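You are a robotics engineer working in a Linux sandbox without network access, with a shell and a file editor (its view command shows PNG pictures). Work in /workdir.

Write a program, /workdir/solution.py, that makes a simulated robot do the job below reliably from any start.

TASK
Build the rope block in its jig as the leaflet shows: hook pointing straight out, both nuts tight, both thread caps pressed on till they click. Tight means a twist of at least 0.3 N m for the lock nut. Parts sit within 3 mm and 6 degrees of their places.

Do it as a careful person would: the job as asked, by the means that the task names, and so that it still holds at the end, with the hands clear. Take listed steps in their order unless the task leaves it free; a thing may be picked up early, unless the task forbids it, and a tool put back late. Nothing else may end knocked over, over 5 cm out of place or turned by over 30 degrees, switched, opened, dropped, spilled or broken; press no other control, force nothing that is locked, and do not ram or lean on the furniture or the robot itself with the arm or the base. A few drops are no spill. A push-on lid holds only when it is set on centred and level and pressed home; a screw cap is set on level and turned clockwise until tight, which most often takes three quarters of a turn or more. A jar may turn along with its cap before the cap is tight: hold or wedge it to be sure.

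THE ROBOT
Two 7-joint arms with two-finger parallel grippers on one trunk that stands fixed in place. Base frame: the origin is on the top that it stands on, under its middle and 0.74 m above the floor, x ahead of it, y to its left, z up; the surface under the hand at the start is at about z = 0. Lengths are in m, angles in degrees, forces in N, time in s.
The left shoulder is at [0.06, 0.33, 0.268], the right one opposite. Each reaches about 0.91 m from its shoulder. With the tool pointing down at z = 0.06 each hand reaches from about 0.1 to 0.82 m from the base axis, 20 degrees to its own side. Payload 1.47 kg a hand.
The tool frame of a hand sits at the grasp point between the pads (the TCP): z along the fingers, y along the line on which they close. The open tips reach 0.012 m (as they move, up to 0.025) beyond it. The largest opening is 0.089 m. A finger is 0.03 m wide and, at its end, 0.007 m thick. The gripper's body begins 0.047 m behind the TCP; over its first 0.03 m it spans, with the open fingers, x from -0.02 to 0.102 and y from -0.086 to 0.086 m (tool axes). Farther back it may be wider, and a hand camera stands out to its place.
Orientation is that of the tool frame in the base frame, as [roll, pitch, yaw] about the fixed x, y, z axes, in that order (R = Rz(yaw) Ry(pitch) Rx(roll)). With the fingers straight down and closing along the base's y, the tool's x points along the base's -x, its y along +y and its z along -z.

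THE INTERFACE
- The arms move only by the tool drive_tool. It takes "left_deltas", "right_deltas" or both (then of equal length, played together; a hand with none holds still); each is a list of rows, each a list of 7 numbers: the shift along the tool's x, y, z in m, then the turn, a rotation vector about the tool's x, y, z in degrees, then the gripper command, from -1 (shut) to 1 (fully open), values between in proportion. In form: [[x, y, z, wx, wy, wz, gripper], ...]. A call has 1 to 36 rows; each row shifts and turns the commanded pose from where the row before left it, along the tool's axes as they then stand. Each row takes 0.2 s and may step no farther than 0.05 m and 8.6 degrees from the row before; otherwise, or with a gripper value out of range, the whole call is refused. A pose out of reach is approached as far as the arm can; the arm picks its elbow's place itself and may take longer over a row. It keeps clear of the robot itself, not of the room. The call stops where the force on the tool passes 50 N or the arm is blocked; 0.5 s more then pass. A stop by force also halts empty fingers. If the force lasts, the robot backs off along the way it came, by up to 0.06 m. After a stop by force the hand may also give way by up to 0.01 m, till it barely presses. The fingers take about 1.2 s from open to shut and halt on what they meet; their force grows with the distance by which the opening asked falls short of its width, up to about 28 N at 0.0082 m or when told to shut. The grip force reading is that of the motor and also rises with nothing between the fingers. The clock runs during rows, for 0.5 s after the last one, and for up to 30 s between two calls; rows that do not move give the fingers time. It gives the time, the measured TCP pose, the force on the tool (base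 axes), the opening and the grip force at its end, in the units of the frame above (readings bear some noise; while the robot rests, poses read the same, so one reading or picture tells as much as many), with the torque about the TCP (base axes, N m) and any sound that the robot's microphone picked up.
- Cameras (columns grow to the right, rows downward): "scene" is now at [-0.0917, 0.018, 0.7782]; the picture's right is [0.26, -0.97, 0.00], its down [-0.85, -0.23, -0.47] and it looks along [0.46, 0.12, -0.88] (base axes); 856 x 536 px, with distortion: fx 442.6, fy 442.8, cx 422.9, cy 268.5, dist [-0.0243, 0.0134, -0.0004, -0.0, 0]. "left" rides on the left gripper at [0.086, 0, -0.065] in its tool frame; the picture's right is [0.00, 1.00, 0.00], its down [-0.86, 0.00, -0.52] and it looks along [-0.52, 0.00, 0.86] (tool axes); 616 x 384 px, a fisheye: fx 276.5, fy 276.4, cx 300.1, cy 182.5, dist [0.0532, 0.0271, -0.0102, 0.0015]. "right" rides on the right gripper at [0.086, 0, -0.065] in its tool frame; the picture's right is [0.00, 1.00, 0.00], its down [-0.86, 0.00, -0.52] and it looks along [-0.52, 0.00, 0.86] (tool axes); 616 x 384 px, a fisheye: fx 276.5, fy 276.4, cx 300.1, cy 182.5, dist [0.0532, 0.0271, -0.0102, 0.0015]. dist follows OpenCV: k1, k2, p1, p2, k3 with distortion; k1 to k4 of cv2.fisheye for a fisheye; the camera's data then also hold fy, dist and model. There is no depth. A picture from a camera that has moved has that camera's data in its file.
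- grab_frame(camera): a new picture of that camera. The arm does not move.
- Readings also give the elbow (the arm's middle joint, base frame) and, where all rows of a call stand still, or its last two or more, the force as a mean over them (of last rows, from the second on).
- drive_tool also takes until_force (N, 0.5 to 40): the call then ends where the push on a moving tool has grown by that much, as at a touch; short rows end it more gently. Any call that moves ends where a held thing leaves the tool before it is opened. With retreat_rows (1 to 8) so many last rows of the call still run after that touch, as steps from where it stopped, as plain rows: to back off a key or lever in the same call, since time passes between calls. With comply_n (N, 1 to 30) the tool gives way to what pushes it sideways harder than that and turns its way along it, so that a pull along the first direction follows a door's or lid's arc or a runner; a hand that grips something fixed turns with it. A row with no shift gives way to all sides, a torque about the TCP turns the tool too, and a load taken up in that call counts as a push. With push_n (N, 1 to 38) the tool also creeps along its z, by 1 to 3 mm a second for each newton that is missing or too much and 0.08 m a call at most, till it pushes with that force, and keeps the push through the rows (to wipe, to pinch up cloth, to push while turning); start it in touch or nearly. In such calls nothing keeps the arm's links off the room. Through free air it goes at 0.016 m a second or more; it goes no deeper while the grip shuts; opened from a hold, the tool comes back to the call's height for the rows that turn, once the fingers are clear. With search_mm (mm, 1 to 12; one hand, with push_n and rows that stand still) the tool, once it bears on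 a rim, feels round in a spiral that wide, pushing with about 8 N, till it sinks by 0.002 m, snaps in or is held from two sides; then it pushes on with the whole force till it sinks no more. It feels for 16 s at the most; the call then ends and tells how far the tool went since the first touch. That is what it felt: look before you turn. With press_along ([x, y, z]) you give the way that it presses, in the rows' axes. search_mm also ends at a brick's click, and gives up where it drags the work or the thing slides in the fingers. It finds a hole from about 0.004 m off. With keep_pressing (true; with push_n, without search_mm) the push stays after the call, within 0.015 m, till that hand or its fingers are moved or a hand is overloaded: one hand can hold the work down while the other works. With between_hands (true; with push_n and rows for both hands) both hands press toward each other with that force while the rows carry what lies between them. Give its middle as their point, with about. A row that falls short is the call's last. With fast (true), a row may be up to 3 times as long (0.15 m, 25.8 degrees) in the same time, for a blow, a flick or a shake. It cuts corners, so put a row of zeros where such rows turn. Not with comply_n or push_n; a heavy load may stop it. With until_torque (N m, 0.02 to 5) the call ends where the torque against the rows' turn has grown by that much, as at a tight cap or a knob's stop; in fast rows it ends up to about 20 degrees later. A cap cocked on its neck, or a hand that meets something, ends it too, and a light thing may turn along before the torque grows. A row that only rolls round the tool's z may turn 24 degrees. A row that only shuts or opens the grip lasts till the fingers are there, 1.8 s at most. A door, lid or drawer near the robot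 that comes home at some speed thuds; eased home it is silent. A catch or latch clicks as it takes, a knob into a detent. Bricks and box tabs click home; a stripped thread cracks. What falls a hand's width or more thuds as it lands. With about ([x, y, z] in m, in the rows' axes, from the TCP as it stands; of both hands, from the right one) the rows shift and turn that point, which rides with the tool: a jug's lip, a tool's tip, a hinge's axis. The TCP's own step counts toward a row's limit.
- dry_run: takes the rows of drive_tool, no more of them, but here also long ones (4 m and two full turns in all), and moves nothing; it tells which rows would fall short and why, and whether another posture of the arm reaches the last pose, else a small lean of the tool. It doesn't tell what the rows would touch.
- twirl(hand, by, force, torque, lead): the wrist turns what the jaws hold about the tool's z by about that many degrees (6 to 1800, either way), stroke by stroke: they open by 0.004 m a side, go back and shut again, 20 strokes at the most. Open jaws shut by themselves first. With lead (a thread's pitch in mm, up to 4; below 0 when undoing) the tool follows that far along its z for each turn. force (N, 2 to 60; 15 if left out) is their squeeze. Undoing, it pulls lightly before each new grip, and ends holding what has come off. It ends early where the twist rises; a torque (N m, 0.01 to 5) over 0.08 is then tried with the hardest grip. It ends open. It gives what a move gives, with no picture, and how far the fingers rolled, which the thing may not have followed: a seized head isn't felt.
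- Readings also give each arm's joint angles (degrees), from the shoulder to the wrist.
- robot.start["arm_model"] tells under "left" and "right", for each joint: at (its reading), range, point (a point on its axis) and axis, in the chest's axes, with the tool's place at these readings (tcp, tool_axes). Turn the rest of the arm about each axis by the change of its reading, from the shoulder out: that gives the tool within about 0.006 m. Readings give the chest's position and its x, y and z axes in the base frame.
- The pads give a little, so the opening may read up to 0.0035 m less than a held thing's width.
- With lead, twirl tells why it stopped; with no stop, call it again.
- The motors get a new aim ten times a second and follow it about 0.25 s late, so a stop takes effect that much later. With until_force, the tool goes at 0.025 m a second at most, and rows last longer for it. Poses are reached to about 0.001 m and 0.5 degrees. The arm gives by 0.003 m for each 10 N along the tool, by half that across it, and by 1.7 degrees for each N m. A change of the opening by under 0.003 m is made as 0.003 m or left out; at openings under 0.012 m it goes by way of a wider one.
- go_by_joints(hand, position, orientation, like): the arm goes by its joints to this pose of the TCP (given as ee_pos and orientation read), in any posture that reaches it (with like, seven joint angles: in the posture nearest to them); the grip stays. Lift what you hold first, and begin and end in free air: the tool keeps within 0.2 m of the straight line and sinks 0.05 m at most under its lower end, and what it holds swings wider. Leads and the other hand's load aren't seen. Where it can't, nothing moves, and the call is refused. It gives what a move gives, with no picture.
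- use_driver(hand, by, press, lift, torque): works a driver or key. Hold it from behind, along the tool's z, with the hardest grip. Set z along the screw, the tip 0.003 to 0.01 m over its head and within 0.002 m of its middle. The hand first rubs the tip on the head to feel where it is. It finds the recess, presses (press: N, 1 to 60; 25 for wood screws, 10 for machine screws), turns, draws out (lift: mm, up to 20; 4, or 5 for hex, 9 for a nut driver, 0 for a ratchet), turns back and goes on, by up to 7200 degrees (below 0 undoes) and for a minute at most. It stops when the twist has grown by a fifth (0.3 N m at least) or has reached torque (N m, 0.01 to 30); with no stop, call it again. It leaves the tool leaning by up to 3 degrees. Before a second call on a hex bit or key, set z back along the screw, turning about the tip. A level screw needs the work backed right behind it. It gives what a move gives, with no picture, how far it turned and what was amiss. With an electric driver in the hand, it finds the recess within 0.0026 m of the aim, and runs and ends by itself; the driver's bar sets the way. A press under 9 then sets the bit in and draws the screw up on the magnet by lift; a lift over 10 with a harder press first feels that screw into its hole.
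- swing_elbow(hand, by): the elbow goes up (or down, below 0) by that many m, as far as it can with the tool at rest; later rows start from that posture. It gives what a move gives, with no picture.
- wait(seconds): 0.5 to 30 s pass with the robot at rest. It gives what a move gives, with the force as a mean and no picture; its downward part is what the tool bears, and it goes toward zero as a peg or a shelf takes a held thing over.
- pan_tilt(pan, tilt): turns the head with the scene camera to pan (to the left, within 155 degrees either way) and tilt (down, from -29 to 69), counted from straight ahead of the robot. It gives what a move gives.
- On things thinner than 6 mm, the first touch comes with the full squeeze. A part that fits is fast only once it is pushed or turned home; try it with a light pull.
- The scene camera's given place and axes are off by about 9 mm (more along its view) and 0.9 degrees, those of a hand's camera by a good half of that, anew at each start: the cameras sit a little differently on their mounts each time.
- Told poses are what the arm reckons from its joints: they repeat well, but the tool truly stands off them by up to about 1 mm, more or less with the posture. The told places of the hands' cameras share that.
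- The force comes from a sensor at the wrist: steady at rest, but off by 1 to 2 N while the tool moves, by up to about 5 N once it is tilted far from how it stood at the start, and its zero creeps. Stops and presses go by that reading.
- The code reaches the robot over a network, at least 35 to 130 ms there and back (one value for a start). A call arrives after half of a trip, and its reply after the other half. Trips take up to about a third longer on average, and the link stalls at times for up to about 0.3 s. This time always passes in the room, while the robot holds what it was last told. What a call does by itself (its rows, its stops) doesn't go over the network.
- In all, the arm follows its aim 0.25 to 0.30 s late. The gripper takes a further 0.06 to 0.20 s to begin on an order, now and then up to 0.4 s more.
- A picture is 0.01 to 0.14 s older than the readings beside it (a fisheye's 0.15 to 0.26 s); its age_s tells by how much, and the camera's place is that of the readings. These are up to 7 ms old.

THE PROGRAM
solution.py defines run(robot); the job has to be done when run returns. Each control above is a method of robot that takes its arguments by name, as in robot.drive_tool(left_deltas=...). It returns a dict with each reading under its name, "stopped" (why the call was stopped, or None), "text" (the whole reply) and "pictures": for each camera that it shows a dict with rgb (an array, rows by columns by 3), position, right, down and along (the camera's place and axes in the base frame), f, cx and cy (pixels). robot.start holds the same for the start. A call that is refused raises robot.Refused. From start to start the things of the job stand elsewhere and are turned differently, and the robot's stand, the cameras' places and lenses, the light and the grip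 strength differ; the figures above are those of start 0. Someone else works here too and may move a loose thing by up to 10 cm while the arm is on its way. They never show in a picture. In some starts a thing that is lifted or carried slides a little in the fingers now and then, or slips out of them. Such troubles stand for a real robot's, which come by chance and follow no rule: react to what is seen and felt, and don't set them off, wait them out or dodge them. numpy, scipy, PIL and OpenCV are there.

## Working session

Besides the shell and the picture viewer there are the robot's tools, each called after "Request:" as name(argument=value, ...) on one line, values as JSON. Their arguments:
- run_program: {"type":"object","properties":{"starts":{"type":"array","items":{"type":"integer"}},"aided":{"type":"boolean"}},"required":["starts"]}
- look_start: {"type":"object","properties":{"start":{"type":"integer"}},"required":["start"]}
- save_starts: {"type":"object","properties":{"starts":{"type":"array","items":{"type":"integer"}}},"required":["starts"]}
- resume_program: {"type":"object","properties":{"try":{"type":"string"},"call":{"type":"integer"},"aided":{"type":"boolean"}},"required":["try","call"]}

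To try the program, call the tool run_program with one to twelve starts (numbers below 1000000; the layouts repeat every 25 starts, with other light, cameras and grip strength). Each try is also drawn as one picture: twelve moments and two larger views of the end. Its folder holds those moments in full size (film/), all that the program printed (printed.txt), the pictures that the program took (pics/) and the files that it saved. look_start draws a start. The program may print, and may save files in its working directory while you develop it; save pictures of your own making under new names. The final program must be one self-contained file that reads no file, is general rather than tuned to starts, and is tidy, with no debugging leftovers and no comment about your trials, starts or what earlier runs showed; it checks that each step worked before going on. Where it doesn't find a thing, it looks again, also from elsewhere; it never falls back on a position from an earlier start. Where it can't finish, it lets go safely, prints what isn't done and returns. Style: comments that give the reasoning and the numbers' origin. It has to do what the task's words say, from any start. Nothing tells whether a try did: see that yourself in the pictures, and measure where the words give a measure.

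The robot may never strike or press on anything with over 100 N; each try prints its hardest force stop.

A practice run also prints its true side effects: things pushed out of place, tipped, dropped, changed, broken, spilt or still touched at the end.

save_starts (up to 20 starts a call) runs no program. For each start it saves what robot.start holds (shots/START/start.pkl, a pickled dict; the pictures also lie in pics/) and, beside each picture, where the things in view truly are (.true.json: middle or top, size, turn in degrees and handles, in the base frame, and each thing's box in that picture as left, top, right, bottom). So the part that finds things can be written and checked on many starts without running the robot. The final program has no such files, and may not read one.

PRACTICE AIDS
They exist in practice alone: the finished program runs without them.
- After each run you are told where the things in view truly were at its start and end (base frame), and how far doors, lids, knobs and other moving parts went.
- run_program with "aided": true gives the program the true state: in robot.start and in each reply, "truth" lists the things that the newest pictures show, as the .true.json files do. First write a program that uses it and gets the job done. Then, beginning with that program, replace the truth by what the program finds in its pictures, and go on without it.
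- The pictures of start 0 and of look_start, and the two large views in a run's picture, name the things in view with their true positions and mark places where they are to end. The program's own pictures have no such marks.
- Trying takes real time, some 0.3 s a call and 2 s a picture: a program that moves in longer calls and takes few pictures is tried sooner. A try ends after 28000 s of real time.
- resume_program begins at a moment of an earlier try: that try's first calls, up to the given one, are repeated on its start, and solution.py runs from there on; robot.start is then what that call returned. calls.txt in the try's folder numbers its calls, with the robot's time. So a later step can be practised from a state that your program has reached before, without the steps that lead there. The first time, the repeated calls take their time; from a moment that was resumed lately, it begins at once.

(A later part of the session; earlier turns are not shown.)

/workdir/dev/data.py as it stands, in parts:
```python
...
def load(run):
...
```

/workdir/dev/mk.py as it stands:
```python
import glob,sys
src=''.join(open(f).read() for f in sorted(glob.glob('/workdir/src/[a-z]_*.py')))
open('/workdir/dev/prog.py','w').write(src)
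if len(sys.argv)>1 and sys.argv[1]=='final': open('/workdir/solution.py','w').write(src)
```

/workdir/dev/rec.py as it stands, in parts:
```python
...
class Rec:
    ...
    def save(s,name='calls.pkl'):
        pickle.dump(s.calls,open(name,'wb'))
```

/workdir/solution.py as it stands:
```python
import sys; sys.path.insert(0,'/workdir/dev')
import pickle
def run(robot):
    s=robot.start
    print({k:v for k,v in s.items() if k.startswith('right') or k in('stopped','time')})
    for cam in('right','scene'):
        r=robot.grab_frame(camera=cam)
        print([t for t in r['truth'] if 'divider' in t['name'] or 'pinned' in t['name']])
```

```bash
cd /workdir; python3 dev/mk.py final; ls runs | tail -8; d=$(ls -d runs/*049*1116*); echo $d; ls $d; cat $d/printed.txt; sed -n '535,640p' $d/calls.txt | cut -c1-200
```

```text
047_start903
048_start903
049_start1102
049_start1116
049_start1117
049_start1119
049_start1120
050_start1119
runs/049_start1116
calls.txt
film
film.png
pics
printed.txt
solution.py
divider plate on the main pin at 48 mm: the left arm did not arrive: stopped in row 2 (left hand): the held thing left the tool; the commanded pose is now the measured one
lock nut on the main pin at 75 mm: there is no clear way for the lock nut
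lock nut on the hook pin at 75 mm: the left arm cannot get there
lock nut on the hook pin at 75 mm: the left arm cannot get there
lock nut on the hook pin at 75 mm: the left arm cannot get there
lock nut on the hook pin at 75 mm: the fingers missed the lock nut, ending 0 mm apart
lock nut on the hook pin at 75 mm: the left arm cannot get there
lock nut on the hook pin at 75 mm: the left arm did not arrive: stopped (left hand): the arm was blocked; the commanded pose is now the measured one
Stopped: no lock nut is to be seen. Not done: lock nut on the hook pin at 75 mm and the 2 steps after it.
535 965.2 s go_by_joints
536 968.8 s go_by_joints
537 968.9 s dry_run
538 973.3 s drive_tool
539 974.4 s wait
540 974.5 s grab_frame
541 975.0 s dry_run
542 977.2 s drive_tool
543 979.1 s drive_tool
544 980.7 s drive_tool
545 982.3 s drive_tool
546 983.7 s drive_tool
547 983.8 s dry_run
548 984.8 s drive_tool
549 985.1 s dry_run
550 987.8 s drive_tool
551 990.2 s go_by_joints
552 992.4 s go_by_joints
553 998.7 s go_by_joints
554 998.8 s dry_run
555 1006.5 s go_by_joints
556 1008.6 s go_by_joints
557 1012.2 s go_by_joints
558 1012.4 s dry_run
559 1015.4 s drive_tool
560 1016.5 s wait
561 1016.6 s grab_frame
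562 1021.5 s dry_run
563 1025.3 s drive_tool
564 1026.3 s go_by_joints
565 1026.4 s dry_run
566 1029.0 s drive_tool
567 1030.1 s wait
568 1030.2 s grab_frame
569 1030.7 s dry_run
570 1032.5 s drive_tool
571 1035.9 s go_by_joints
572 1037.3 s go_by_joints
573 1039.4 s go_by_joints
574 1040.6 s wait
575 1040.7 s grab_frame
576 1042.0 s wait
577 1042.1 s grab_frame
578 1044.8 s go_by_joints
579 1049.9 s go_by_joints
580 1050.0 s dry_run
581 1054.2 s drive_tool
582 1055.3 s wait
583 1055.4 s grab_frame
584 1060.2 s dry_run
585 1064.5 s drive_tool
586 1069.4 s go_by_joints
587 1071.5 s go_by_joints
588 1075.7 s go_by_joints
589 1075.8 s dry_run
590 1077.6 s drive_tool
591 1078.7 s wait
592 1078.8 s grab_frame
593 1079.2 s dry_run
594 1081.1 s drive_tool
595 1084.4 s go_by_joints
596 1086.6 s go_by_joints
597 1093.4 s go_by_joints
598 1093.5 s dry_run
599 1097.7 s drive_tool
600 1098.8 s wait
601 1098.9 s grab_frame
602 1103.7 s dry_run
603 1107.9 s drive_tool
604 1111.4 s go_by_joints
605 1113.9 s go_by_joints
606 1115.2 s go_by_joints
607 1116.2 s go_by_joints
608 1118.0 s go_by_joints
609 1119.7 s go_by_joints
610 1120.8 s go_by_joints
611 1121.8 s go_by_joints
612 1123.9 s go_by_joints
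613 1126.1 s go_by_joints
614 1127.3 s go_by_joints
615 1128.5 s go_by_joints
616 1129.6 s go_by_joints
617 1130.6 s go_by_joints
618 1131.6 s go_by_joints
619 1132.9 s go_by_joints
620 1134.0 s go_by_joints
621 1135.3 s go_by_joints
622 1136.5 s go_by_joints
623 1138.2 s go_by_joints
624 1139.3 s go_by_joints
625 1140.6 s go_by_joints
626 1142.1 s drive_tool
627 1143.2 s go_by_joints
```

```bash
cd /workdir; cat src/f_bench.py; cat dev/rv.py
```

```text
# --------------------------------------------------------------------------
# What stands where, and how far a hand stays from it
# --------------------------------------------------------------------------

class Solid:
    """A box, given by its ranges in a frame and widened by `radius`; a line so becomes a cylinder."""

    def __init__(self, frame, x, y, z, radius=0.0):
        ranges = np.array([x, y, z], float)
        self.pose = apply(frame, ranges.mean(1)), frame[1]
        self.half, self.radius = np.ptp(ranges, axis=1) / 2, radius
        self.extent = np.abs(frame[1]) @ (self.half + [radius, radius, 0])     # along the base's axes

    def distance(self, points):
        q = np.abs((points - self.pose[0]) @ self.pose[1]) - self.half
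        x, y, z = q.T
        aside = np.hypot(np.maximum(x, 0), np.maximum(y, 0)) + np.minimum(np.maximum(x, y), 0) - self.radius
        return np.hypot(np.maximum(aside, 0), np.maximum(z, 0)) + np.minimum(np.maximum(aside, z), 0)

    def points(self):
        box = box_points(-self.half, self.half, 0.06)
        return apply(self.pose, (box[:, None] + circle(self.radius, 0, count=10)[0]).reshape(-1, 3))


def post(frame, radius, low, high, x=0.0, y=0.0):
    return Solid(frame, (x, x), (y, y), (low, high), radius)


@dataclass(eq=False)
class Part:
    kind: Kind
    pose: tuple
    score: float = 1.0          # how well its colours match
    stray: bool = False         # whether it was found by the looser tests for a fallen part
    tilt: int = 0               # 90 if it lies on its side, 180 for a cap, a nut or the hook upside down
    misses: int = 0             # grips that have failed on it

    def offset(self, other):
        """How far the farthest bit of it lies from the same bit of another part."""
        spots = [(x, y, 0) for x, y, _ in self.kind.discs()]
        return np.linalg.norm(apply(self.pose, spots) - apply(other.pose, spots), axis=1).max()

    def points(self):
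        return apply(self.pose, self.kind.points())

    def solids(self):
        return [post(self.pose, radius, 0, self.kind.height, x, y) for x, y, radius in self.kind.discs()]


@functools.cache
def hand_points(opening):
    """The surface of the fingers, and that of the hand above them with its camera and wrist."""
    boxes = finger_boxes(opening)
    links = min(0.086, opening / 2 + 0.05)
    body = [((-0.02, -links, -0.09), (0.02, links, -0.047)), ((0.02, -0.025, -0.10), (0.11, 0.025, -0.047)),
            ((-0.04, -0.055, -0.18), (0.04, 0.055, -0.085))]
    return (np.vstack([box_points(*box, 0.005) for box in boxes[:4]]),
            np.vstack([*(box_points(*box, 0.008) for box in boxes[4:] + body),
                       *(circle(0.05, z, count=16)[0] for z in np.arange(-0.29, -0.17, 0.02))]))


class Bench:
    """Everything on the table. Places in the jig are given in the frame of the pinned plate."""

    def __init__(self, hands):
        self.hands = hands
        self.origin = flat_pose((0, 0), 0)
        self.robot = [post(self.origin, 0.05, 0, 0.02), post(self.origin, 0.04, 0, 0.7)]     # the mast
        for hand in hands:
            self.robot += [post(self.origin, 0.065, 0, 0.02, *hand.shoulder[:2]),
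                           post(self.origin, 0.052, 0, 0.2, *hand.shoulder[:2]),
                           post(self.origin, 0.07, 0.2, 0.35, *hand.shoulder[:2])]
        # The robot keeps its hands out of a wider collar round each column than the column itself.
        self.collars = [post(self.origin, 0.097, 0.055, 0.1, *hand.shoulder[:2]) for hand in hands]
        self.leaflet, self.walls, self.rack, self.spanner = [], [], [], []
        self.jig = None         # the pinned plate's pose as it lay at first, square in its pocket
        self.plate = None       # the same now; it has 1 mm and 3 degrees of play
        self.loose, self.built = [], []
        self.refuted = []       # finds whose edges were not there when seen from close by

    def set_leaflet(self, pose):
        """The leaflet leans on a foot 0.193 m deep. It stands at the back of the table, so
        the wall is taken to begin 0.04 m behind it, though not within the arms' own bulk.
        The block behind the sheet is generous, so that no hand gets astride its top."""
        self.leaflet = [Solid(compose(pose, (np.zeros(3), turn("x", 63))), (-0.22, 0.22), (0, 0.305), (-0.04, 0)),
                        Solid(pose, (-0.21, 0.21), (0, 0.193), (0, 0.008)),
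                        Solid(pose, (-0.22, 0.22), (0.135, 0.193), (0, 0.275))]
        yaw = bearing(pose[1][:, 0])
        room = flat_pose((0, 0), 0, yaw + wrap(bearing(self.jig[1][:, 0]) - yaw, 90))
        behind = max(*(apply(pose, [(-0.21, 0.233, 0), (0.21, 0.233, 0)]) @ room[1][:, 1]),
                     *(hand.shoulder @ room[1][:, 1] + 0.13 for hand in self.hands))
        self.walls = [Solid(room, (-2, 2), (behind, behind + 1), (0, 2))]

    def set_rack(self):
        """The rack's rails lie under the plates, 0.012 m to the small end's side of their main holes."""
        holes = apply(invert(self.jig), [part.pose[0] for part in self.loose if part.kind.foot])
        if len(holes):
            x = np.median(holes[:, 0]) + 0.012
            self.rack = [Solid(self.jig, (x - 0.03, x + 0.03), (holes[:, 1].min() - 0.05, holes[:, 1].max() + 0.05),
                               (0, RAIL_TOP - 0.003))]

    def set_spanner(self, blue):
        """The spanner stands in a small block, its blue handle 0.085 m long and on top."""
        middle = blue.mean(0)
        frame = flat_pose(middle, 0, bearing(np.linalg.svd(blue - middle, full_matrices=False)[2][0]))
        self.spanner = [Solid(frame, (-0.038, 0.038), (0, 0), (0.083, 0.102), 0.011),
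                        post(frame, 0.015, 0, 0.09), Solid(frame, (-0.024, 0.024), (-0.024, 0.024), (0, 0.03))]

    def board(self):
        """The jig's board, and the block on which the hook rests."""
        return [Solid(self.jig, (-0.052, 0.128), (-0.051, 0.051), (0, JIG_TOP)),
                Solid(self.jig, (0.094, 0.128), (-0.041, 0.041), (0, 0.032))]

    def pins(self):
        return [post(self.plate, 0.006, 0, PIN_TOP, x) for x in (0, PIN_GAP)]

    def stack(self):
        parts = [Part(part.kind, compose(self.plate, part.pose)) for part in self.built]
        return self.pins() + [solid for part in parts for solid in part.solids()]

    def bare_from(self, x):
        """The height above which the pin at `x` is bare."""
        return max([JIG_TOP] + [part.pose[0][2] + part.kind.height for part in self.built
                                if part.pose[0][0] == x or part.kind.foot])

    def screens(self):
        """Point sets of all that stands tall and so hides the table."""
        solids = self.robot + self.leaflet + self.spanner + (self.stack() if self.built else [])
        return [points[points[:, 2] < 0.3] for points in (solid.points() for solid in solids)]

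    def fixed(self):
        return self.robot + self.leaflet + self.walls + self.spanner + self.rack

    def obstacles(self, hand, without=None, jig=True):
        """All that a hand must keep clear of; the other arm counts as parked straight ahead."""
        other = next(h for h in self.hands if h is not hand.plain)
        parked = flat_pose(other.shoulder, 0)
        solids = self.fixed() + self.collars + [Solid(parked, (-0.2, 0.41), (-0.085, 0.085), (0.33, 0.8)),
                                                post(parked, 0.125, 0.39, 0.8, -0.03)]      # its upper arm
        if jig:
            solids += self.board() + self.stack()
        return solids + [solid for part in self.loose if part is not without for solid in part.solids()]

    def clearance(self, hand, pose, opening, solids, load=None, swing=20.0):
        """The gap, up to 0.02 m, that is left beyond the margins; negative if there is none.

        The margins are 1 mm at the fingers, 4 mm at the hand and its load, and the links' own
        thickness along the forearm. Driven by its tool, the arm lets its elbow wander aside.
        """
        if not hand.reaches(pose):
            return -1.0
        fingers, body = hand_points(round(opening, 3))
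        points = apply(pose, np.vstack([fingers, body] + ([] if load is None else [load])))
        margins = np.where(np.arange(len(points)) < len(fingers), 0.001, 0.004)
        gap = min(0.02, points[len(fingers):len(fingers) + len(body), 2].min() - 0.006)
        lowest, highest = points.min(0) - 0.025, points.max(0) + 0.025
        for solid in solids:
            low, high = solid.pose[0] - solid.extent, solid.pose[0] + solid.extent
            if (low < highest).all() and (high > lowest).all():
                near = points[:, 2] < high[2] + 0.025
                gap = (solid.distance(points[near]) - margins[near]).min(initial=gap)
        for side in (-swing, swing):
            forearm = np.linspace(*hand.arm(pose, side), 6)
            for solid in self.leaflet + self.walls + (self.spanner + self.pins() if forearm[0, 2] < 0.2 else []):
                gap = min(gap, (solid.distance(forearm) - np.linspace(0.055, 0.11, 6)).min())
        return gap

    def lying(self, kind):
        return [part for part in self.loose if part.kind is kind]

    def ground(self, place):
        """The height of what lies under a place: the rack's rails, the jig's board or the table."""
        spot = np.array([[*place[:2], 0.004]])
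        for solids, height in ((self.rack, RAIL_TOP), (self.board(), JIG_TOP)):
            if any(solid.distance(spot)[0] < 0 for solid in solids):
                return height
        return 0.0

    def may_lie(self, part):
        """Whether a find can be a loose part at all.

        The dark gaps between the table's edge and the wall look much like spacers, and the
        hub of a sheave like a bush. Only a part that has fallen can be on the jig's board.
        """
        kind, spot = part.kind, np.array([[*part.pose[0][:2], 0.004]])
        solids = self.robot + self.leaflet + self.spanner
        if part.stray:
            for other in [Part(PINNED_PLATE, self.plate), *(self.loose if kind.side else self.lying(kind))]:
                solids += Part(other.kind, raised(other.pose, -other.pose[0][2])).solids()
        else:
            solids += self.board() + ([] if kind.foot else self.rack)
        return (all(solid.distance(spot)[0] > 0.004 for solid in solids)
                and all(wall.distance(spot)[0] > (0.06 if kind in (SPACER, NUT) else 0.0) for wall in self.walls)
                and sum(other.kind is kind and other.offset(part) < 0.01 for other in self.refuted) < 2)

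    def finds(self, chart, kind, stray=False):
        """The parts of a kind that a map shows, the clearest first.

        By the stray's tests a small part scores 0.88 or more, and a sheave's dark flank up to 0.8.
        """
        found = [Part(kind, pose, score, stray) for score, pose in chart.find(kind, stray)
                 if score > ((0.83 if kind.side else 0.62) if stray else 0.7 if kind.tail else 0.75)]
        for part in found if self.rack else ():
            z = self.ground(part.pose[0])
            part.pose[0][:] = *chart.true_place(part.pose[0][:2], z + kind.height), z
        return list(filter(self.may_lie, found))

    def notice(self, chart, kinds, sure=()):
        """Brings the list of loose parts up to date with what a map shows.

        Colours place a part only to some millimetres, so one that is found about where it
        was known to be keeps its place. Nor do they count against parts that are `sure`.
        """
        taken = [(apply(part.pose, (x, y, 0))[:2], radius) for part in sure for x, y, radius in part.kind.discs()]
        for kind in kinds:
            found = [part for part in self.finds(chart, kind)
                     if all(math.dist(part.pose[0][:2], xy) > radius + 0.006 for xy, radius in taken)]
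            for part in self.lying(kind):
                same = next((new for new in found if new.offset(part) < 0.008), None)
                if same:
                    part.score = max(part.score, same.score)
                    found.remove(same)
                elif part not in sure and (chart.shows(part) and not part.stray or any(
                        math.dist(new.pose[0], part.pose[0]) < 2 * kind.radius for new in found)):
                    self.loose.remove(part)
            self.loose += found
"""Rebuilds hands and views of a run made with the harness."""
from data import *
import sys
def open_run(run):
    d=sorted(glob.glob(f'/workdir/runs/{run}'))[-1]
    calls=pickle.load(open(d+'/calls.pkl','rb')); fits,state=pickle.load(open(d+'/fits.pkl','rb'))
    return d,calls,fits,state
def views(calls,state=None,upto=10**9):
    rb=Fake(calls[0][2]); H={n:Hand(rb,n) for n in('left','right')}; V={}
    if state:
        for h,m in zip(H.values(),state[0]['mounts']): h.mount=m
    for i,(n,k,r) in enumerate(calls[:upto]):
        if 'left_ee_pos' in r:
            for h in H.values(): h.reply=r
        if n=='grab_frame':
            p=r['pictures'][k['camera']]; v=V[i]=View(H[k['camera']],p); v.call=i; v.truth=r.get('truth',[]); v.pic=p
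    return H,V
def crops(calls,f,size=380,label=''):
    out=[]
    for c,px,m in zip(f['calls'],f['px'],f['masks']):
        rgb=list(calls[c][2]['pictures'].values())[0]['rgb']
        if not len(px): continue
        mid=(px.min(0)+px.max(0))/2; s=min(6,size/(np.ptp(px,axis=0).max()+40))
        M=np.array([[s,0,size/2-s*mid[0]],[0,s,size/2-s*mid[1]]]); im=cv2.warpAffine(rgb,M,(size,size),flags=cv2.INTER_CUBIC)
        for p,ok in zip(px,sample(m.astype(np.float32),px)>.5): cv2.circle(im,tuple(np.round(M@[*p,1]).astype(int)),1,(0,255,255) if ok else (255,0,255),-1)
        cv2.putText(im,f"{label}{c} {f['who'][-8:]} {f['q']:.2f}",(3,14),0,.5,(255,255,0)); out.append(im)
    return out
def job_at(calls,state,k=0):
    st=state[k]; j=Job(Fake(calls[0][2]))
    for h,m,a,o in zip(j.hands,st['mounts'],st['aims'],st['openings']): h.mount,h.aim,h.opening=m,a,o
    for key,v in st['bench'].items(): setattr(j.bench,key,v)
    KS={s.kind.name:s.kind for s in STEPS}
    j.bench.loose=[Part(KS[n],p,s) for n,p,s in st['loose']]; done=len(STEPS)-st['steps']
    j.steps=STEPS[done:]; j.bench.built=[Part(s.kind,flat_pose((s.x,0),s.seat)) for s in STEPS[:done]]
    j.mover.active=next((h for h in j.hands if h.name==st['active']),None)
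    return j
def why(j,h,pose,op,solids,load=None):
    b=j.bench
    if not h.reaches(pose): return 'reach'
    m=min((b.clearance(h,pose,op,[s],load),i) for i,s in enumerate(solids)); s=solids[m[1]]
    return f'gap {m[0]*1e3:.1f} arm {b.clearance(h,pose,op,[])*1e3:.1f} at {s.pose[0].round(3)} ext {s.extent.round(3)}'
```

```bash
cd /workdir; cat > solution.py <<'E'
def run(robot):
    s=robot.start
    print(s.get('text'))
    print({k:v for k,v in s.items() if k not in('pictures','arm_model','text')})
    for h in ('left','right'):
        print(h,[j['range'] for j in s['arm_model'][h]['joints']] if 'joints' in s.get('arm_model',{}).get(h,{}) else s.get('arm_model',{}).get(h,{}).get('range'))
    robot.grab_frame(camera='scene')
E
```

```text
(no output)
```

Request:
resume_program(try="049_start1116", call=606)

```text
start 1116: the program ran to its end; ended at 966 s after 1 calls; force stops 0; side effects: none; picture: runs/051_start1116/film.png
truly, at the start (base frame, m): rope sheave middle [0.497, -0.116, 0.008], turned -147.0 degrees; rope sheave middle [0.237, 0.1, 0.008], turned 128.0 degrees; rope sheave middle [0.156, -0.257, 0.008], turned -130.0 degrees; divider plate middle [0.725, -0.061, 0.016], turned 1.0 degrees; black spacer middle [0.467, -0.185, 0.008], turned -95.0 degrees; divider plate middle [0.725, 0.047, 0.016], turned -2.0 degrees; black spacer middle [0.316, 0.067, 0.008], turned -63.0 degrees; top cheek plate middle [0.725, 0.128, 0.017], turned -3.0 degrees; brass hook bush middle [0.305, -0.139, 0.008], turned 87.0 degrees; lifting hook middle [0.065, 0.115, 0.008], turned 136.0 degrees; lock nut middle [0.393, 0.136, 0.006], turned 91.0 degrees; thread cap middle [0.258, -0.027, 0.008], turned 75.0 degrees; lock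 nut middle [0.161, 0.253, 0.006], turned -150.0 degrees; thread cap middle [0.62, 0.025, 0.008], turned 176.0 degrees; pinned cheek plate middle [0.446, 0.0, 0.051], turned 0.0 degrees; block leaflet middle [0.508, 0.336, 0.133], turned -4.0 degrees
truly, at the end (base frame, m): rope sheave middle [0.432, 0.0, 0.02], turned -177.0 degrees; rope sheave middle [0.431, 0.0, 0.04], turned 53.0 degrees; rope sheave middle [0.431, -0.001, 0.06], turned -175.0 degrees; divider plate middle [0.448, 0.0, 0.03], turned 0.0 degrees; black spacer middle [0.477, 0.0, 0.02], turned -117.0 degrees; divider plate middle [0.447, -0.001, 0.05], turned 0.0 degrees; black spacer middle [0.478, 0.0, 0.06], turned -121.0 degrees; top cheek plate middle [0.448, 0.0, 0.071], turned 0.0 degrees; brass hook bush middle [0.477, -0.001, 0.04], turned 41.0 degrees; lifting hook middle [0.511, -0.002, 0.04], turned -4.0 degrees; lock nut middle [0.431, 0.0, 0.09], turned 30.0 degrees; thread cap middle [0.258, -0.027, 0.008], turned 75.0 degrees; lock nut middle [0.08, 0.221, 0.006], turned -141.0 degrees; thread cap middle [0.62, 0.025, 0.008], turned 176.0 degrees; pinned cheek plate middle [0.447, 0.0, 0.051], turned 0.0 degrees; block leaflet middle [0.508, 0.336, 0.133], turned -4.0 degrees
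time: 965.7
left_ee_pos: [0.4969, 0.0553, 0.428]
left_orientation: [150.4, -46.7, -26.3]
left_ft_force: [-0.2, 1.5, 0.1]
left_moment: [-0.21, -0.11, -0.05]
left_grip_width: 0.0307
left_gripper_force: 0.0
left_joint angles: [66.0, -26.0, -35.7, 126.1, 27.0, 33.2, -29.4]
left_elbow: [0.051, 0.425, 0.5501]
right_ee_pos: [0.3602, -0.3303, 0.3503]
right_orientation: [-179.9, -0.3, 0.0]
right_ft_force: [-0.1, 0.9, 0.3]
right_moment: [-0.11, 0.04, -0.03]
right_grip_width: 0.0888
right_gripper_force: 0.2
right_joint angles: [0.0, -34.7, -0.1, 127.9, 0.0, 86.5, -0.1]
right_elbow: [-0.063, -0.3301, 0.539]
the left forearm leant on something, up to 148 N
chest position: [0.0001, -0.0002, 0.268]
chest axes: [[1.0, 0.0003, -0.0002], [-0.0003, 1.0, 0.0005], [0.0002, -0.0005, 1.0]]
hardest press of base, trunk or arm so far: 100 N
stops so far: 7
stopped (left hand): the arm was blocked (forearm on something outside); the commanded pose is now the measured one
{'stopped': 'stopped (left hand): the arm was blocked (forearm on something outside); the commanded pose is now the measured one', 'time': 965.7, 'left_ee_pos': [0.4969, 0.0553, 0.428], 'left_orientation': [150.4, -46.7, -26.3], 'left_ft_force': [-0.2, 1.5, 0.1], 'left_moment': [-0.21, -0.11, -0.05], 'left_grip_width': 0.0307, 'left_gripper_force': 0.0, 'left_joint angles': [66.0, -26.0, -35.7, 126.1, 27.0, 33.2, -29.4], 'left_elbow': [0.051, 0.425, 0.5501], 'right_ee_pos': [0.3602, -0.3303, 0.3503], 'right_orientation': [-179.9, -0.3, 0.0], 'right_ft_force': [-0.1, 0.9, 0.3], 'right_moment': [-0.11, 0.04, -0.03], 'right_grip_width': 0.0888, 'right_gripper_force': 0.2, 'right_joint angles': [0.0, -34.7, -0.1, 127.9, 0.0, 86.5, -0.1], 'right_elbow': [-0.063, -0.3301, 0.539], 'the left forearm leant on something, up to 148 N': '',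 'chest position': [0.0001, -0.0002, 0.268], 'chest axes': [[1.0, 0.0003, -0.0002], [-0.0003, 1.0, 0.0005], [0.0002, -0.0005, 1.0]], 'hardest press of base, trunk or arm so far': '100 N', 'stops so far': 7, 'stopped (left hand)': 'the arm was blocked (forearm on something outside); the commanded pose is now the measured one'}
left [[-175.0, 175.0], [-116.0, 118.0], [-175.0, 175.0], [-3.0, 181.0], [-175.0, 175.0], [-95.0, 178.0], [-175.0, 175.0]]
right [[-175.0, 175.0], [-116.0, 118.0], [-175.0, 175.0], [-3.0, 181.0], [-175.0, 175.0], [-95.0, 178.0], [-175.0, 175.0]]
```

View /workdir/runs/051_start1116/film.png

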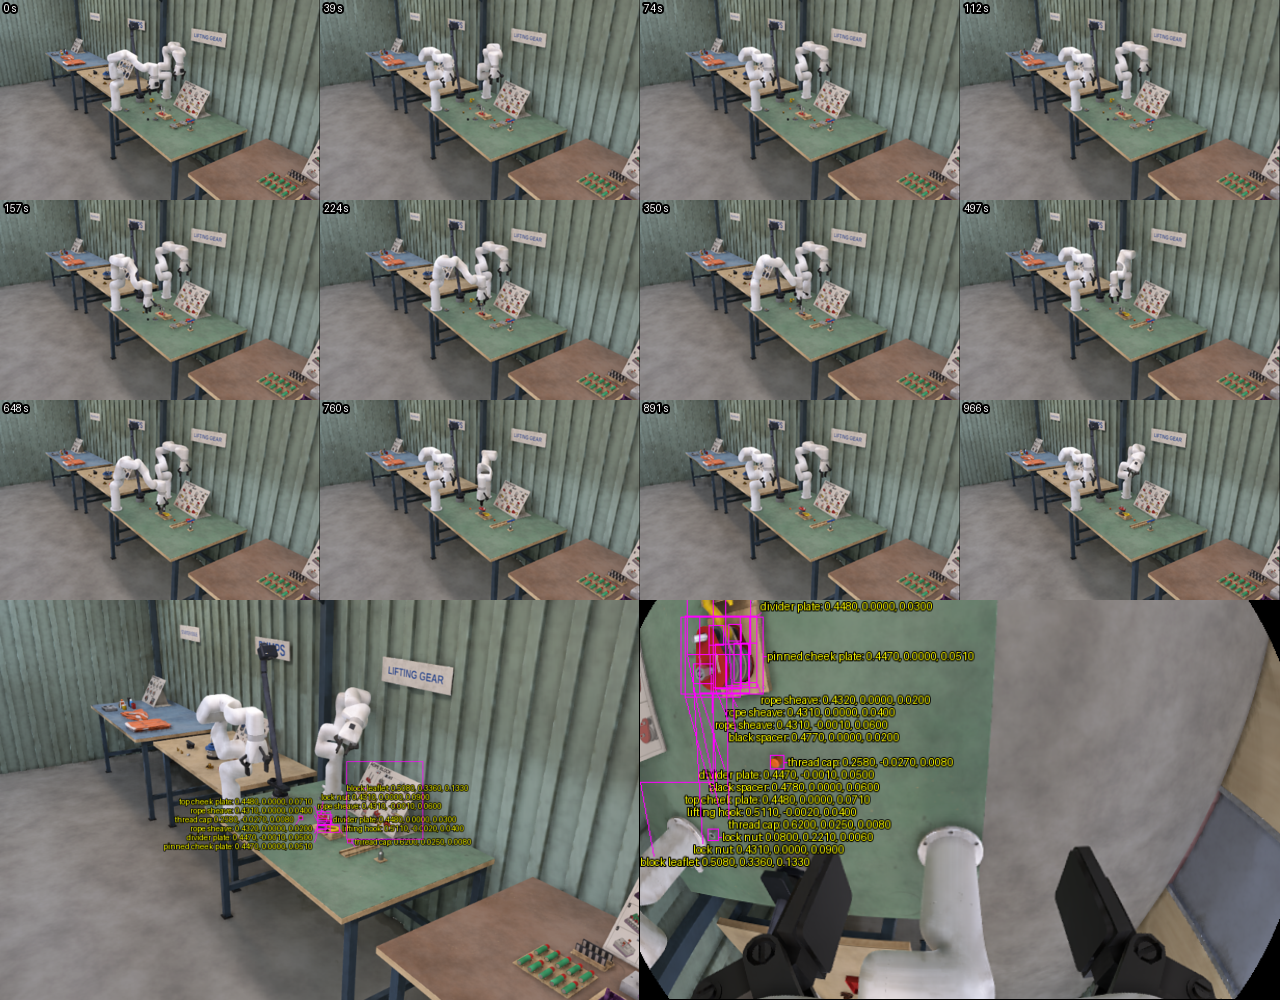

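```bash
cd /workdir; python3 dev/mk.py final; ls runs/051_start1116 runs/051_start1116/film runs/051_start1116/pics; cat runs/051_start1116/calls.txt | tail -3; ls runs/049_start1116/film; sed -n '470,535p' runs/049_start1116/calls.txt | awk '{printf "%s:%s ",$1,$4}'
```

```text
runs/051_start1116:
calls.txt
film
film.png
pics
printed.txt
solution.py

runs/051_start1116/film:
00_0s.png
01_39s.png
02_74s.png
03_112s.png
04_157s.png
05_224s.png
06_350s.png
07_497s.png
08_648s.png
09_760s.png
10_891s.png
11_966s.png

runs/051_start1116/pics:
664_scene.json
664_scene.png
605 963.9 s go_by_joints
606 965.7 s go_by_joints
607 965.8 s grab_frame
00_0s.png
01_39s.png
02_86s.png
03_126s.png
04_176s.png
05_251s.png
06_393s.png
07_551s.png
08_683s.png
09_800s.png
10_1012s.png
11_1143s.png
470:drive_tool 471:dry_run 472:drive_tool 473:drive_tool 474:drive_tool 475:drive_tool 476:drive_tool 477:dry_run 478:drive_tool 479:wait 480:grab_frame 481:dry_run 482:drive_tool 483:drive_tool 484:drive_tool 485:drive_tool 486:dry_run 487:drive_tool 488:wait 489:grab_frame 490:dry_run 491:drive_tool 492:wait 493:grab_frame 494:drive_tool 495:drive_tool 496:drive_tool 497:drive_tool 498:drive_tool 499:drive_tool 500:wait 501:grab_frame 502:drive_tool 503:drive_tool 504:twirl 505:drive_tool 506:drive_tool 507:twirl 508:drive_tool 509:drive_tool 510:twirl 511:drive_tool 512:drive_tool 513:drive_tool 514:drive_tool 515:drive_tool 516:drive_tool 517:drive_tool 518:drive_tool 519:drive_tool 520:dry_run 521:drive_tool 522:go_by_joints 523:go_by_joints 524:go_by_joints 525:dry_run 526:go_by_joints 527:go_by_joints 528:go_by_joints 529:dry_run 530:go_by_joints 531:go_by_joints 532:go_by_joints 533:dry_run 534:go_by_joints 535:go_by_joints 
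```

```bash
cd /workdir; python3 -c "
from PIL import Image
a=Image.open('runs/049_start1116/film.png'); print(a.size)
b=Image.open('runs/051_start1116/film/11_966s.png'); print(b.size)
c=Image.open('runs/049_start1116/film/11_1143s.png')
w,h=b.size
o=Image.new('RGB',(1280,900))
o.paste(a.crop((0,600,1280,1000)),(0,0))
box=(int(w*.3),int(h*.05),int(w*.8),int(h*.68))
o.paste(b.crop(box).resize((640,500),Image.LANCZOS),(0,400)); o.paste(c.crop(box).resize((640,500),Image.LANCZOS),(640,400)); o.save('/tmp/o.png')
"; grep -l "leant" runs/*/printed.txt runs/*/log.txt 2>/dev/null | head; python3 - <<'E'
import pickle,glob
for f in sorted(glob.glob('/workdir/runs/*/calls.pkl'))[-90:]:
    try: c=pickle.load(open(f,'rb'))
    except Exception as e: print(f,e); continue
    hits=[(i,n,[k for k in r if 'leant' in k]) for i,(n,k,r) in enumerate(c) if isinstance(r,dict) and any('leant' in k for k in r)]
    hp=[r.get('hardest press of base, trunk or arm so far') for n,k,r in c if isinstance(r,dict) and r.get('hardest press of base, trunk or arm so far')]
    if hits or hp: print(f.split('/')[-2],hits[:4],hp[-1:] )
E
```

```text
(1280, 1000)
(640, 400)
runs/051_start1116/printed.txt
019_start102 [(76, 'drive_tool', ['the right forearm leant on something, up to 17 N']), (77, 'drive_tool', ['the right forearm leant on something, up to 50 N']), (79, 'drive_tool', ['the right forearm leant on something, up to 18 N']), (80, 'drive_tool', ['the right forearm leant on something, up to 15 N'])] ['63 N']
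019_start109 [(4, 'go_by_joints', ['the left forearm leant on something, up to 25 N']), (5, 'drive_tool', ['the left forearm leant on something, up to 22 N']), (55, 'drive_tool', ['the left forearm leant on something, up to 41 N']), (56, 'drive_tool', ['the left forearm leant on something, up to 22 N'])] []
042_start902 [(380, 'drive_tool', ['the right forearm leant on something, up to 35 N']), (381, 'go_by_joints', ['the right forearm leant on something, up to 10 N'])] ['34 N']
```

View /tmp/o.png

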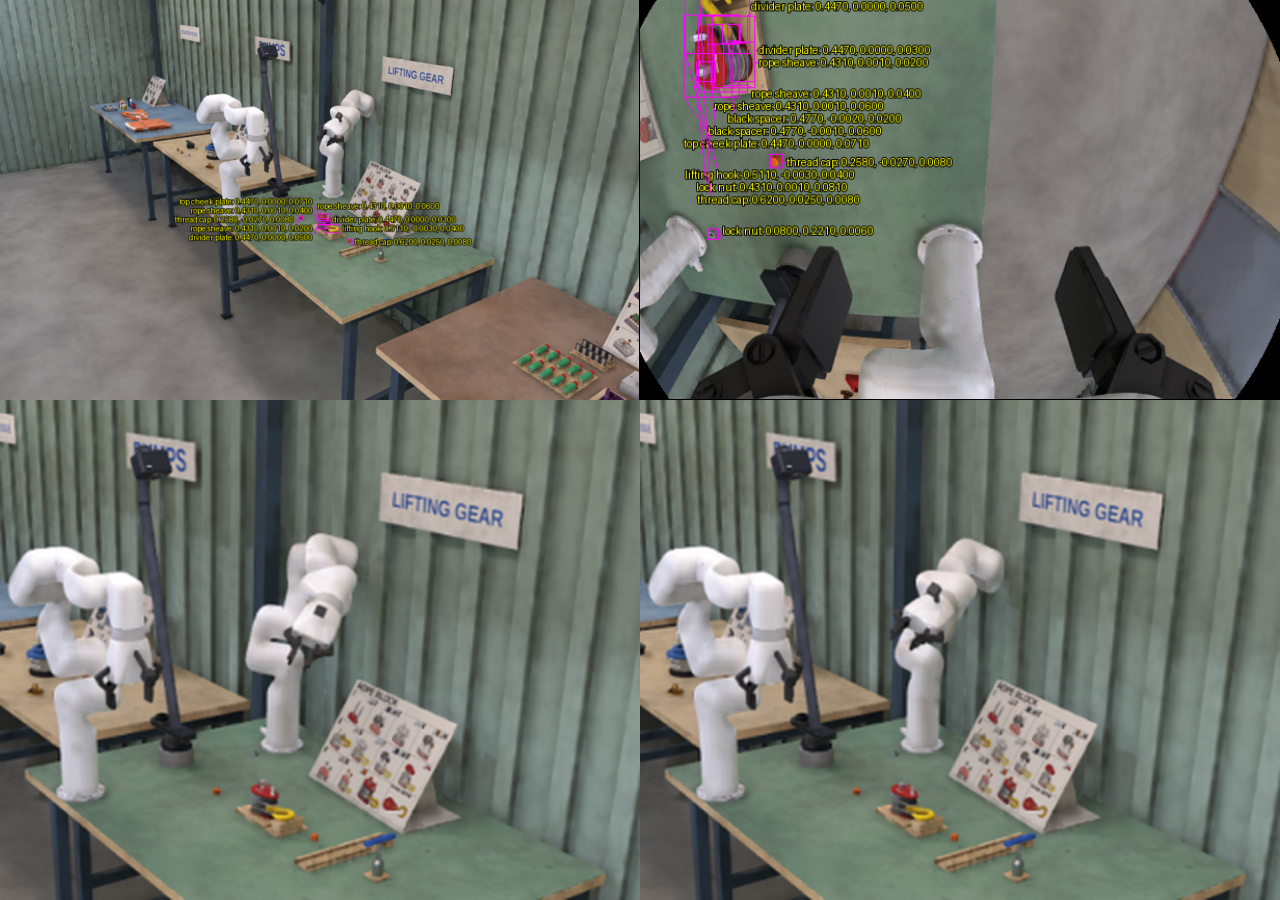

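```bash
cd /workdir; nproc; cat src/b_view.py | sed -n 1,110p; sed -n 1,140p src/e_find.py; ls runs/049_start1116/pics | tail -24 | tr '\n' ' '; cat runs/049_start1116/pics/$(ls runs/049_start1116/pics | grep json | tail -1)
```

```text
2


# --------------------------------------------------------------------------
# Pictures
# --------------------------------------------------------------------------

def finger_boxes(opening):
    """Both fingers as boxes in the tool's frame (low corner, high corner).

    Seen by the hand's own camera, a finger is 8 mm thick for its last 17 mm and 12 mm
    up to 42 mm; above that its links flare out to the body.
    """
    tip, inner = tip_reach(opening), opening / 2
    boxes = []
    for low, high, thickness in ((0, 0.017, 0.008), (0.017, 0.042, 0.012),
                                 (0.042, 0.054, 0.024), (0.054, 0.072, 0.042)):
        outer = min(inner + thickness, 0.086)
        boxes.append(((-0.0155, inner, tip - high), (0.0155, outer, tip - low)))
        boxes.append(((-0.0155, -outer, tip - high), (0.0155, -inner, tip - low)))
    return boxes


def box_points(low, high, spacing):
    """Points on the surface of a box, about `spacing` apart."""
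    axes = [np.linspace(a, b, max(2, math.ceil((b - a) / spacing) + 1)) for a, b in zip(low, high)]
    grid = np.stack(np.meshgrid(*axes), -1).reshape(-1, 3)
    return grid[(np.isclose(grid, low) | np.isclose(grid, high)).any(1)]


def sample(image, pixels):
    """The image's values at pixels given as (..., 2); beyond the border, the border's."""
    at = pixels.reshape(len(pixels), -1, 2).astype(np.float32)
    values = cv2.remap(image, at, None, cv2.INTER_LINEAR, borderMode=cv2.BORDER_REPLICATE)
    return values.reshape(pixels.shape[:-1] + image.shape[2:])


class View:
    """One fisheye picture of a hand camera with the tool's pose at that moment."""

    def __init__(self, hand, picture):
        self.hand, self.tool, self.opening = hand, hand.pose(), hand.reading("grip_width")
        self.focal = np.array([picture["f"], picture["fy"]], float)
        self.middle = np.array([picture["cx"], picture["cy"]], float)
        self.distortion = np.array(picture["dist"], float)
        self.rgb = cv2.GaussianBlur(picture["rgb"].astype(np.float32), (0, 0), 0.7)
        self.tone = self.against_table()

    def camera(self, mount=None):
        return compose(self.tool, mount or self.hand.mount)

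    def project(self, points, mount=None):
        """Pixels (column, row) of points in the base frame; the model is that of cv2.fisheye."""
        q = apply(invert(self.camera(mount)), points)
        radius = np.maximum(np.hypot(q[..., 0], q[..., 1]), 1e-9)
        angle = np.minimum(np.arctan2(radius, q[..., 2]), 1.4)      # the lens ends before 80 degrees
        bent = angle * np.polyval([*self.distortion[::-1], 1.0], angle ** 2)
        return q[..., :2] * (bent / radius)[..., None] * self.focal + self.middle

    def against_table(self):
        """The picture divided by the table's colour around each place.

        Exposure, colour cast and shading differ from camera to camera; this way the green
        table reads (1, 1, 1) everywhere and every part has a fixed colour.
        """
        rgb = self.rgb + 4.0                                       # keeps black pixels finite
        red, blue = np.log(rgb[..., 0] / rgb[..., 1]), np.log(rgb[..., 2] / rgb[..., 1])
        # Only the ground in front of the robot is sampled, since the wall is greenish too.
        ground = np.stack(np.meshgrid(np.arange(0, 0.75, 0.005), np.arange(-0.4, 0.45, 0.005), [0.0]), -1)
        column, row = np.round(self.project(ground.reshape(-1, 3))).astype(int).T
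        seen = (row >= 0) & (row < rgb.shape[0]) & (column >= 0) & (column < rgb.shape[1])
        a, b = red[row[seen], column[seen]], blue[row[seen], column[seen]]
        green = (a + b < -0.18) & (a < 0.12) & (b > -0.6)
        if green.sum() > 150:
            self.hand.table_hue = np.median(a[green]), np.median(b[green])
        a, b = self.hand.table_hue
        table = (np.hypot(red - a, blue - b) < 0.07) & (rgb[..., 1] > 45)
        small = [cv2.resize(image.astype(np.float32), None, fx=0.125, fy=0.125, interpolation=cv2.INTER_AREA)
                 for image in (table * rgb[..., 1], table)]
        overall = small[0].sum() / small[1].sum() if table.any() else 125.0
        light, weight = (cv2.GaussianBlur(image, (0, 0), 3) for image in small)
        level = cv2.resize((light + 0.01 * overall) / (weight + 0.01), rgb.shape[1::-1])
        return rgb / (level[..., None] * np.exp([a, 0.0, b]).astype(np.float32))

    def unhidden(self, solids=(), margin=3):
        """Mask of the pixels that neither the fingers nor the given convex point sets cover."""
        mask = np.zeros(self.rgb.shape[:2], np.uint8)
        fingers = [apply(self.tool, box_points(*box, 0.015)) for box in finger_boxes(self.opening)]
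        for points in [*fingers, *solids]:
            points = points[apply(invert(self.camera()), points)[:, 2] > 0]      # those before the lens
            if len(points):
                cv2.fillConvexPoly(mask, cv2.convexHull(np.round(self.project(points)).astype(np.int32)), 1)
        mask = cv2.dilate(mask, np.ones((2 * margin + 1,) * 2, np.uint8))
        mask[:3], mask[-40:], mask[:, :25], mask[:, -25:] = 1, 1, 1, 1   # the rim, and the hand's body
        return (1 - mask).astype(np.float32)

    def trace(self, pose, points, tangents, mount=None):
        """Pixels and unit normals of edge points that are given in a shape's frame."""
        pixels = self.project(apply(pose, points), mount)
        along = self.project(apply(pose, points + 1e-4 * tangents), mount) - pixels
        return pixels, along[:, ::-1] * [1, -1] / (np.linalg.norm(along, axis=1)[:, None] + 1e-12)

    def slope(self, pixels, normals):
        """How fast the colour changes across an edge, in grey levels a pixel."""
        return sample(self.rgb, pixels + 0.5 * normals) - sample(self.rgb, pixels - 0.5 * normals)

    def edges_near(self, pixels, normals, window):
        """Offset along each normal to the nearest strong colour edge, and that edge's strength."""
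        steps = np.arange(-2.5 * window, 2.5 * window + 0.1, 0.25)
        along = normals[:, ::-1] * [1, -1]
        line = pixels[:, None] + normals[:, None] * steps[:, None]


# --------------------------------------------------------------------------
# Finding things in a picture
# --------------------------------------------------------------------------

TABLE = (-0.06, -0.68), (0.96, 0.68)       # corners of the area that the arms can reach


def ramp(values, zero, one):
    return np.clip((values - zero) / (one - zero), 0, 1)


def colours_of(tone):
    """How much each place looks like each material, from 0 to 1.

    The bounds lie between the materials' colours as measured under changing light, in logs
    relative to the table (light, red, blue): steel (-0.1 to 0.8, 0.13, 0.19), black plastic
    (-0.8, 0.14, 0.16), brass (-0.1, 0.3, -0.4), yellow (0.3, 0.3, -1.0), orange (-0.2, 0.85,
    -0.6), red (-0.7, 1.1, 0.1), wood (0.27, 0.31, -0.09).
    """
    light = np.log(tone[..., 1])
    red, blue = np.log(tone[..., 0]) - light, np.log(tone[..., 2]) - light
    table = ramp(np.hypot(red, blue), 0.12, 0.06)
    grey = ramp(blue, 0.04, 0.11) * ramp(red, 0.32, 0.22) * ramp(light, -0.45, -0.25)
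    wood = ramp(np.hypot(red - 0.31, blue + 0.09), 0.16, 0.08) * ramp(light, -0.6, -0.3)
    return {
        "table": table, "grey": grey, "wood": wood, "bench": np.maximum(table, wood),
        "paper": ramp(red, 0.08, 0.14) * ramp(red, 0.45, 0.35) * ramp(light, 0.05, 0.2) * ramp(blue, 0.0, 0.06),
        "dark": ramp(light, -0.1, -0.5),
        "black": ramp(light, -0.35, -0.55) * ramp(red, 0.4, 0.3) * ramp(blue, -0.1, 0.03),
        "brass": ramp(blue, -0.1, -0.22) * ramp(red, 0.08, 0.18) * ramp(red, 0.6, 0.45) * ramp(light, -0.7, -0.45),
        "yellow": ramp(blue, -0.4, -0.6) * ramp(red, 0.6, 0.45) * ramp(light, -0.2, 0.0),
        "orange": ramp(red, 0.45, 0.6) * ramp(blue, -0.15, -0.3),
        "red": ramp(red, 0.6, 0.8) * ramp(blue, -0.2, -0.08),
        "blue": ramp(blue, 0.45, 0.65) * ramp(red, 0.0, -0.2),
    }


class Map:
    """Pictures redrawn as one view from straight above, true to scale at the parts' height."""

    def __init__(self, low, high, cell, level=0.015, eye=None):
        self.corner, self.cell, self.level, self.eye = np.asarray(low, float), cell, level, eye
        x, y = np.meshgrid(np.arange(low[0], high[0], cell), np.arange(low[1], high[1], cell))
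        self.points = np.dstack([x, y, 0 * x + level]).astype(np.float32)
        self.total, self.weight = np.zeros(self.points.shape, np.float32), np.zeros(x.shape, np.float32)
        self.colours = None

    def add(self, view, solids=(), slant=55):
        """Close and steep views count most; none is used beyond `slant` degrees from the vertical."""
        eye = view.camera()[0]
        low, high = (np.maximum(0, (eye[:2] + s * 1.45 * eye[2] - self.corner) / self.cell).astype(int)
                     for s in (-1, 1))
        part = np.s_[low[1]:high[1], low[0]:high[0]]
        if self.weight[part].size:
            distance = np.linalg.norm(self.points[part] - eye, axis=-1)
            steep = (eye[2] - self.level) / distance
            pixels = view.project(self.points[part])
            usable = sample(view.unhidden(solids), pixels) * (steep > heading(slant)[0])
            weight = usable * steep ** 12 / distance ** 2
            self.total[part] += weight[..., None] * sample(view.tone, pixels)
            self.weight[part] += weight
        self.colours = None
        return self

    def colour(self, name):
        if self.colours is None:
            seen = (self.weight > 0).astype(np.float32)
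            tone = (self.total + 1e-9) / (self.weight[..., None] + 1e-9)
            self.colours = {key: share * seen for key, share in colours_of(tone).items()} | {"seen": seen}
        return self.colours["seen"] - self.colours[name[3:]] if name.startswith("no ") else self.colours[name]

    def ring_share(self, colour, inner, outer):
        half = math.ceil(outer / self.cell) + 1
        radius = np.hypot(*np.mgrid[-half:half + 1, -half:half + 1]) * self.cell
        kernel = np.clip(np.minimum(radius - inner, outer - radius) / self.cell + 0.5, 0, 1)
        return cv2.filter2D(self.colour(colour), -1, kernel / kernel.sum(), borderType=cv2.BORDER_CONSTANT)

    def cells(self, points):
        return (points[..., :2] - self.corner) / self.cell

    def true_place(self, xy, z):
        """Where a thing at height z lies that the map shows at xy; known for a map of one picture."""
        if self.eye is None:
            return xy
        return self.eye[:2] + (xy - self.eye[:2]) * (self.eye[2] - z) / (self.eye[2] - self.level)

    def shows(self, part):
        """Whether the map covers a part's place, with enough around it to find it there."""
        around = np.vstack([part.kind.points(), circle(part.kind.radius + 0.015, 0)[0]])
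        cells = self.cells(apply(part.pose, around))
        inside = (cells > 0).all() and (cells < np.array(self.weight.shape[::-1]) - 1).all()
        return inside and sample(self.colour("seen"), cells).min() > 0.5

    def find(self, kind, stray=False):
        """The places where the kind's colours are seen, as (score, pose), the best first."""
        score, tests = np.float32(1), kind.stray_colours() if stray else kind.colours
        for colour, inner, outer, least in tests:
            share = self.ring_share(colour, inner, outer)
            score = score * share * (share >= least)
        found = []
        for _ in range(10):
            row, column = np.unravel_index(score.argmax(), score.shape)
            best, xy, yaw = float(score[row, column]), self.points[row, column, :2], 0.0
            if best <= 0:
                break
            cv2.circle(score, (int(column), int(row)), round(1.6 * kind.radius / self.cell), 0, -1)
            if kind.tail:
                yaws = np.arange(0, 360, 2.0)
                fits = np.ones(len(yaws))
                for colour, points, least in kind.tail:
                    turned = np.array([apply(flat_pose(xy, 0, a), points) for a in yaws])
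                    share = sample(self.colour(colour), self.cells(turned)).mean(1)
                    fits *= share * (share >= least)
                best, yaw = best * fits.max(), bearing(sum(heading(a) for a in yaws[fits >= 0.95 * fits.max()]))
            if best > 0:
                found.append((best ** (1 / len(tests + kind.tail)), flat_pose(xy, kind.foot, yaw)))
        return sorted(found, key=lambda item: -item[0])

    def find_leaflet(self, jig):
        """Where the leaflet's lower edge may be: 0.42 m of paper with table before it, facing the jig.

        Gives (score, pose) for the edge's middle, its y pointing back.
        """
        half = math.ceil(0.27 / self.cell)
        y, x = np.mgrid[-half:half + 1, -half:half + 1] * self.cell
        for yaw in range(0, 360, 2):
            u, v = (x * c + y * s for c, s in (heading(yaw), heading(yaw + 90)))
            score = (self.points[..., :2] - jig[0][:2]) @ heading(yaw + 90) > 0.1
            for colour, patch in (("paper", (abs(u) < 0.21) & (abs(v - 0.015) < 0.01)),
                                  ("table", (abs(u) < 0.21) & (abs(v + 0.017) < 0.01)),
                                  ("no paper", (abs(abs(u) - 0.235) < 0.02) & (abs(v - 0.005) < 0.015))):
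                score = score * cv2.filter2D(self.colour(colour), -1, patch / patch.sum())
            if score.max() > 0.25:
                yield score.max(), flat_pose(self.points.reshape(-1, 3)[score.argmax()], 0, yaw)


def leaflet_poses(views, screens, jig):
    """Clearly different poses that the leaflet may have, the likeliest first.
532_left.json 532_left.png 541_left.json 541_left.png 545_left.json 545_left.png 553_left.json 553_left.png 597_right.json 597_right.png 619_right.json 619_right.png 626_right.json 626_right.png 634_left.json 634_left.png 637_left.json 637_left.png 643_left.json 643_left.png 653_right.json 653_right.png 662_left.json 662_left.png {"position": [0.0801, 0.1095, 0.1775], "right": [-1.0, 0.0006, 0.0019], "down": [0.0019, 0.5137, 0.8579], "along": [-0.0005, 0.8579, -0.5137], "f": 276.5, "cx": 300.1, "cy": 182.5, "fy": 276.4, "dist": [0.0532, 0.0271, -0.0102, 0.0015], "model": "fisheye", "age_s": 0.213}
```

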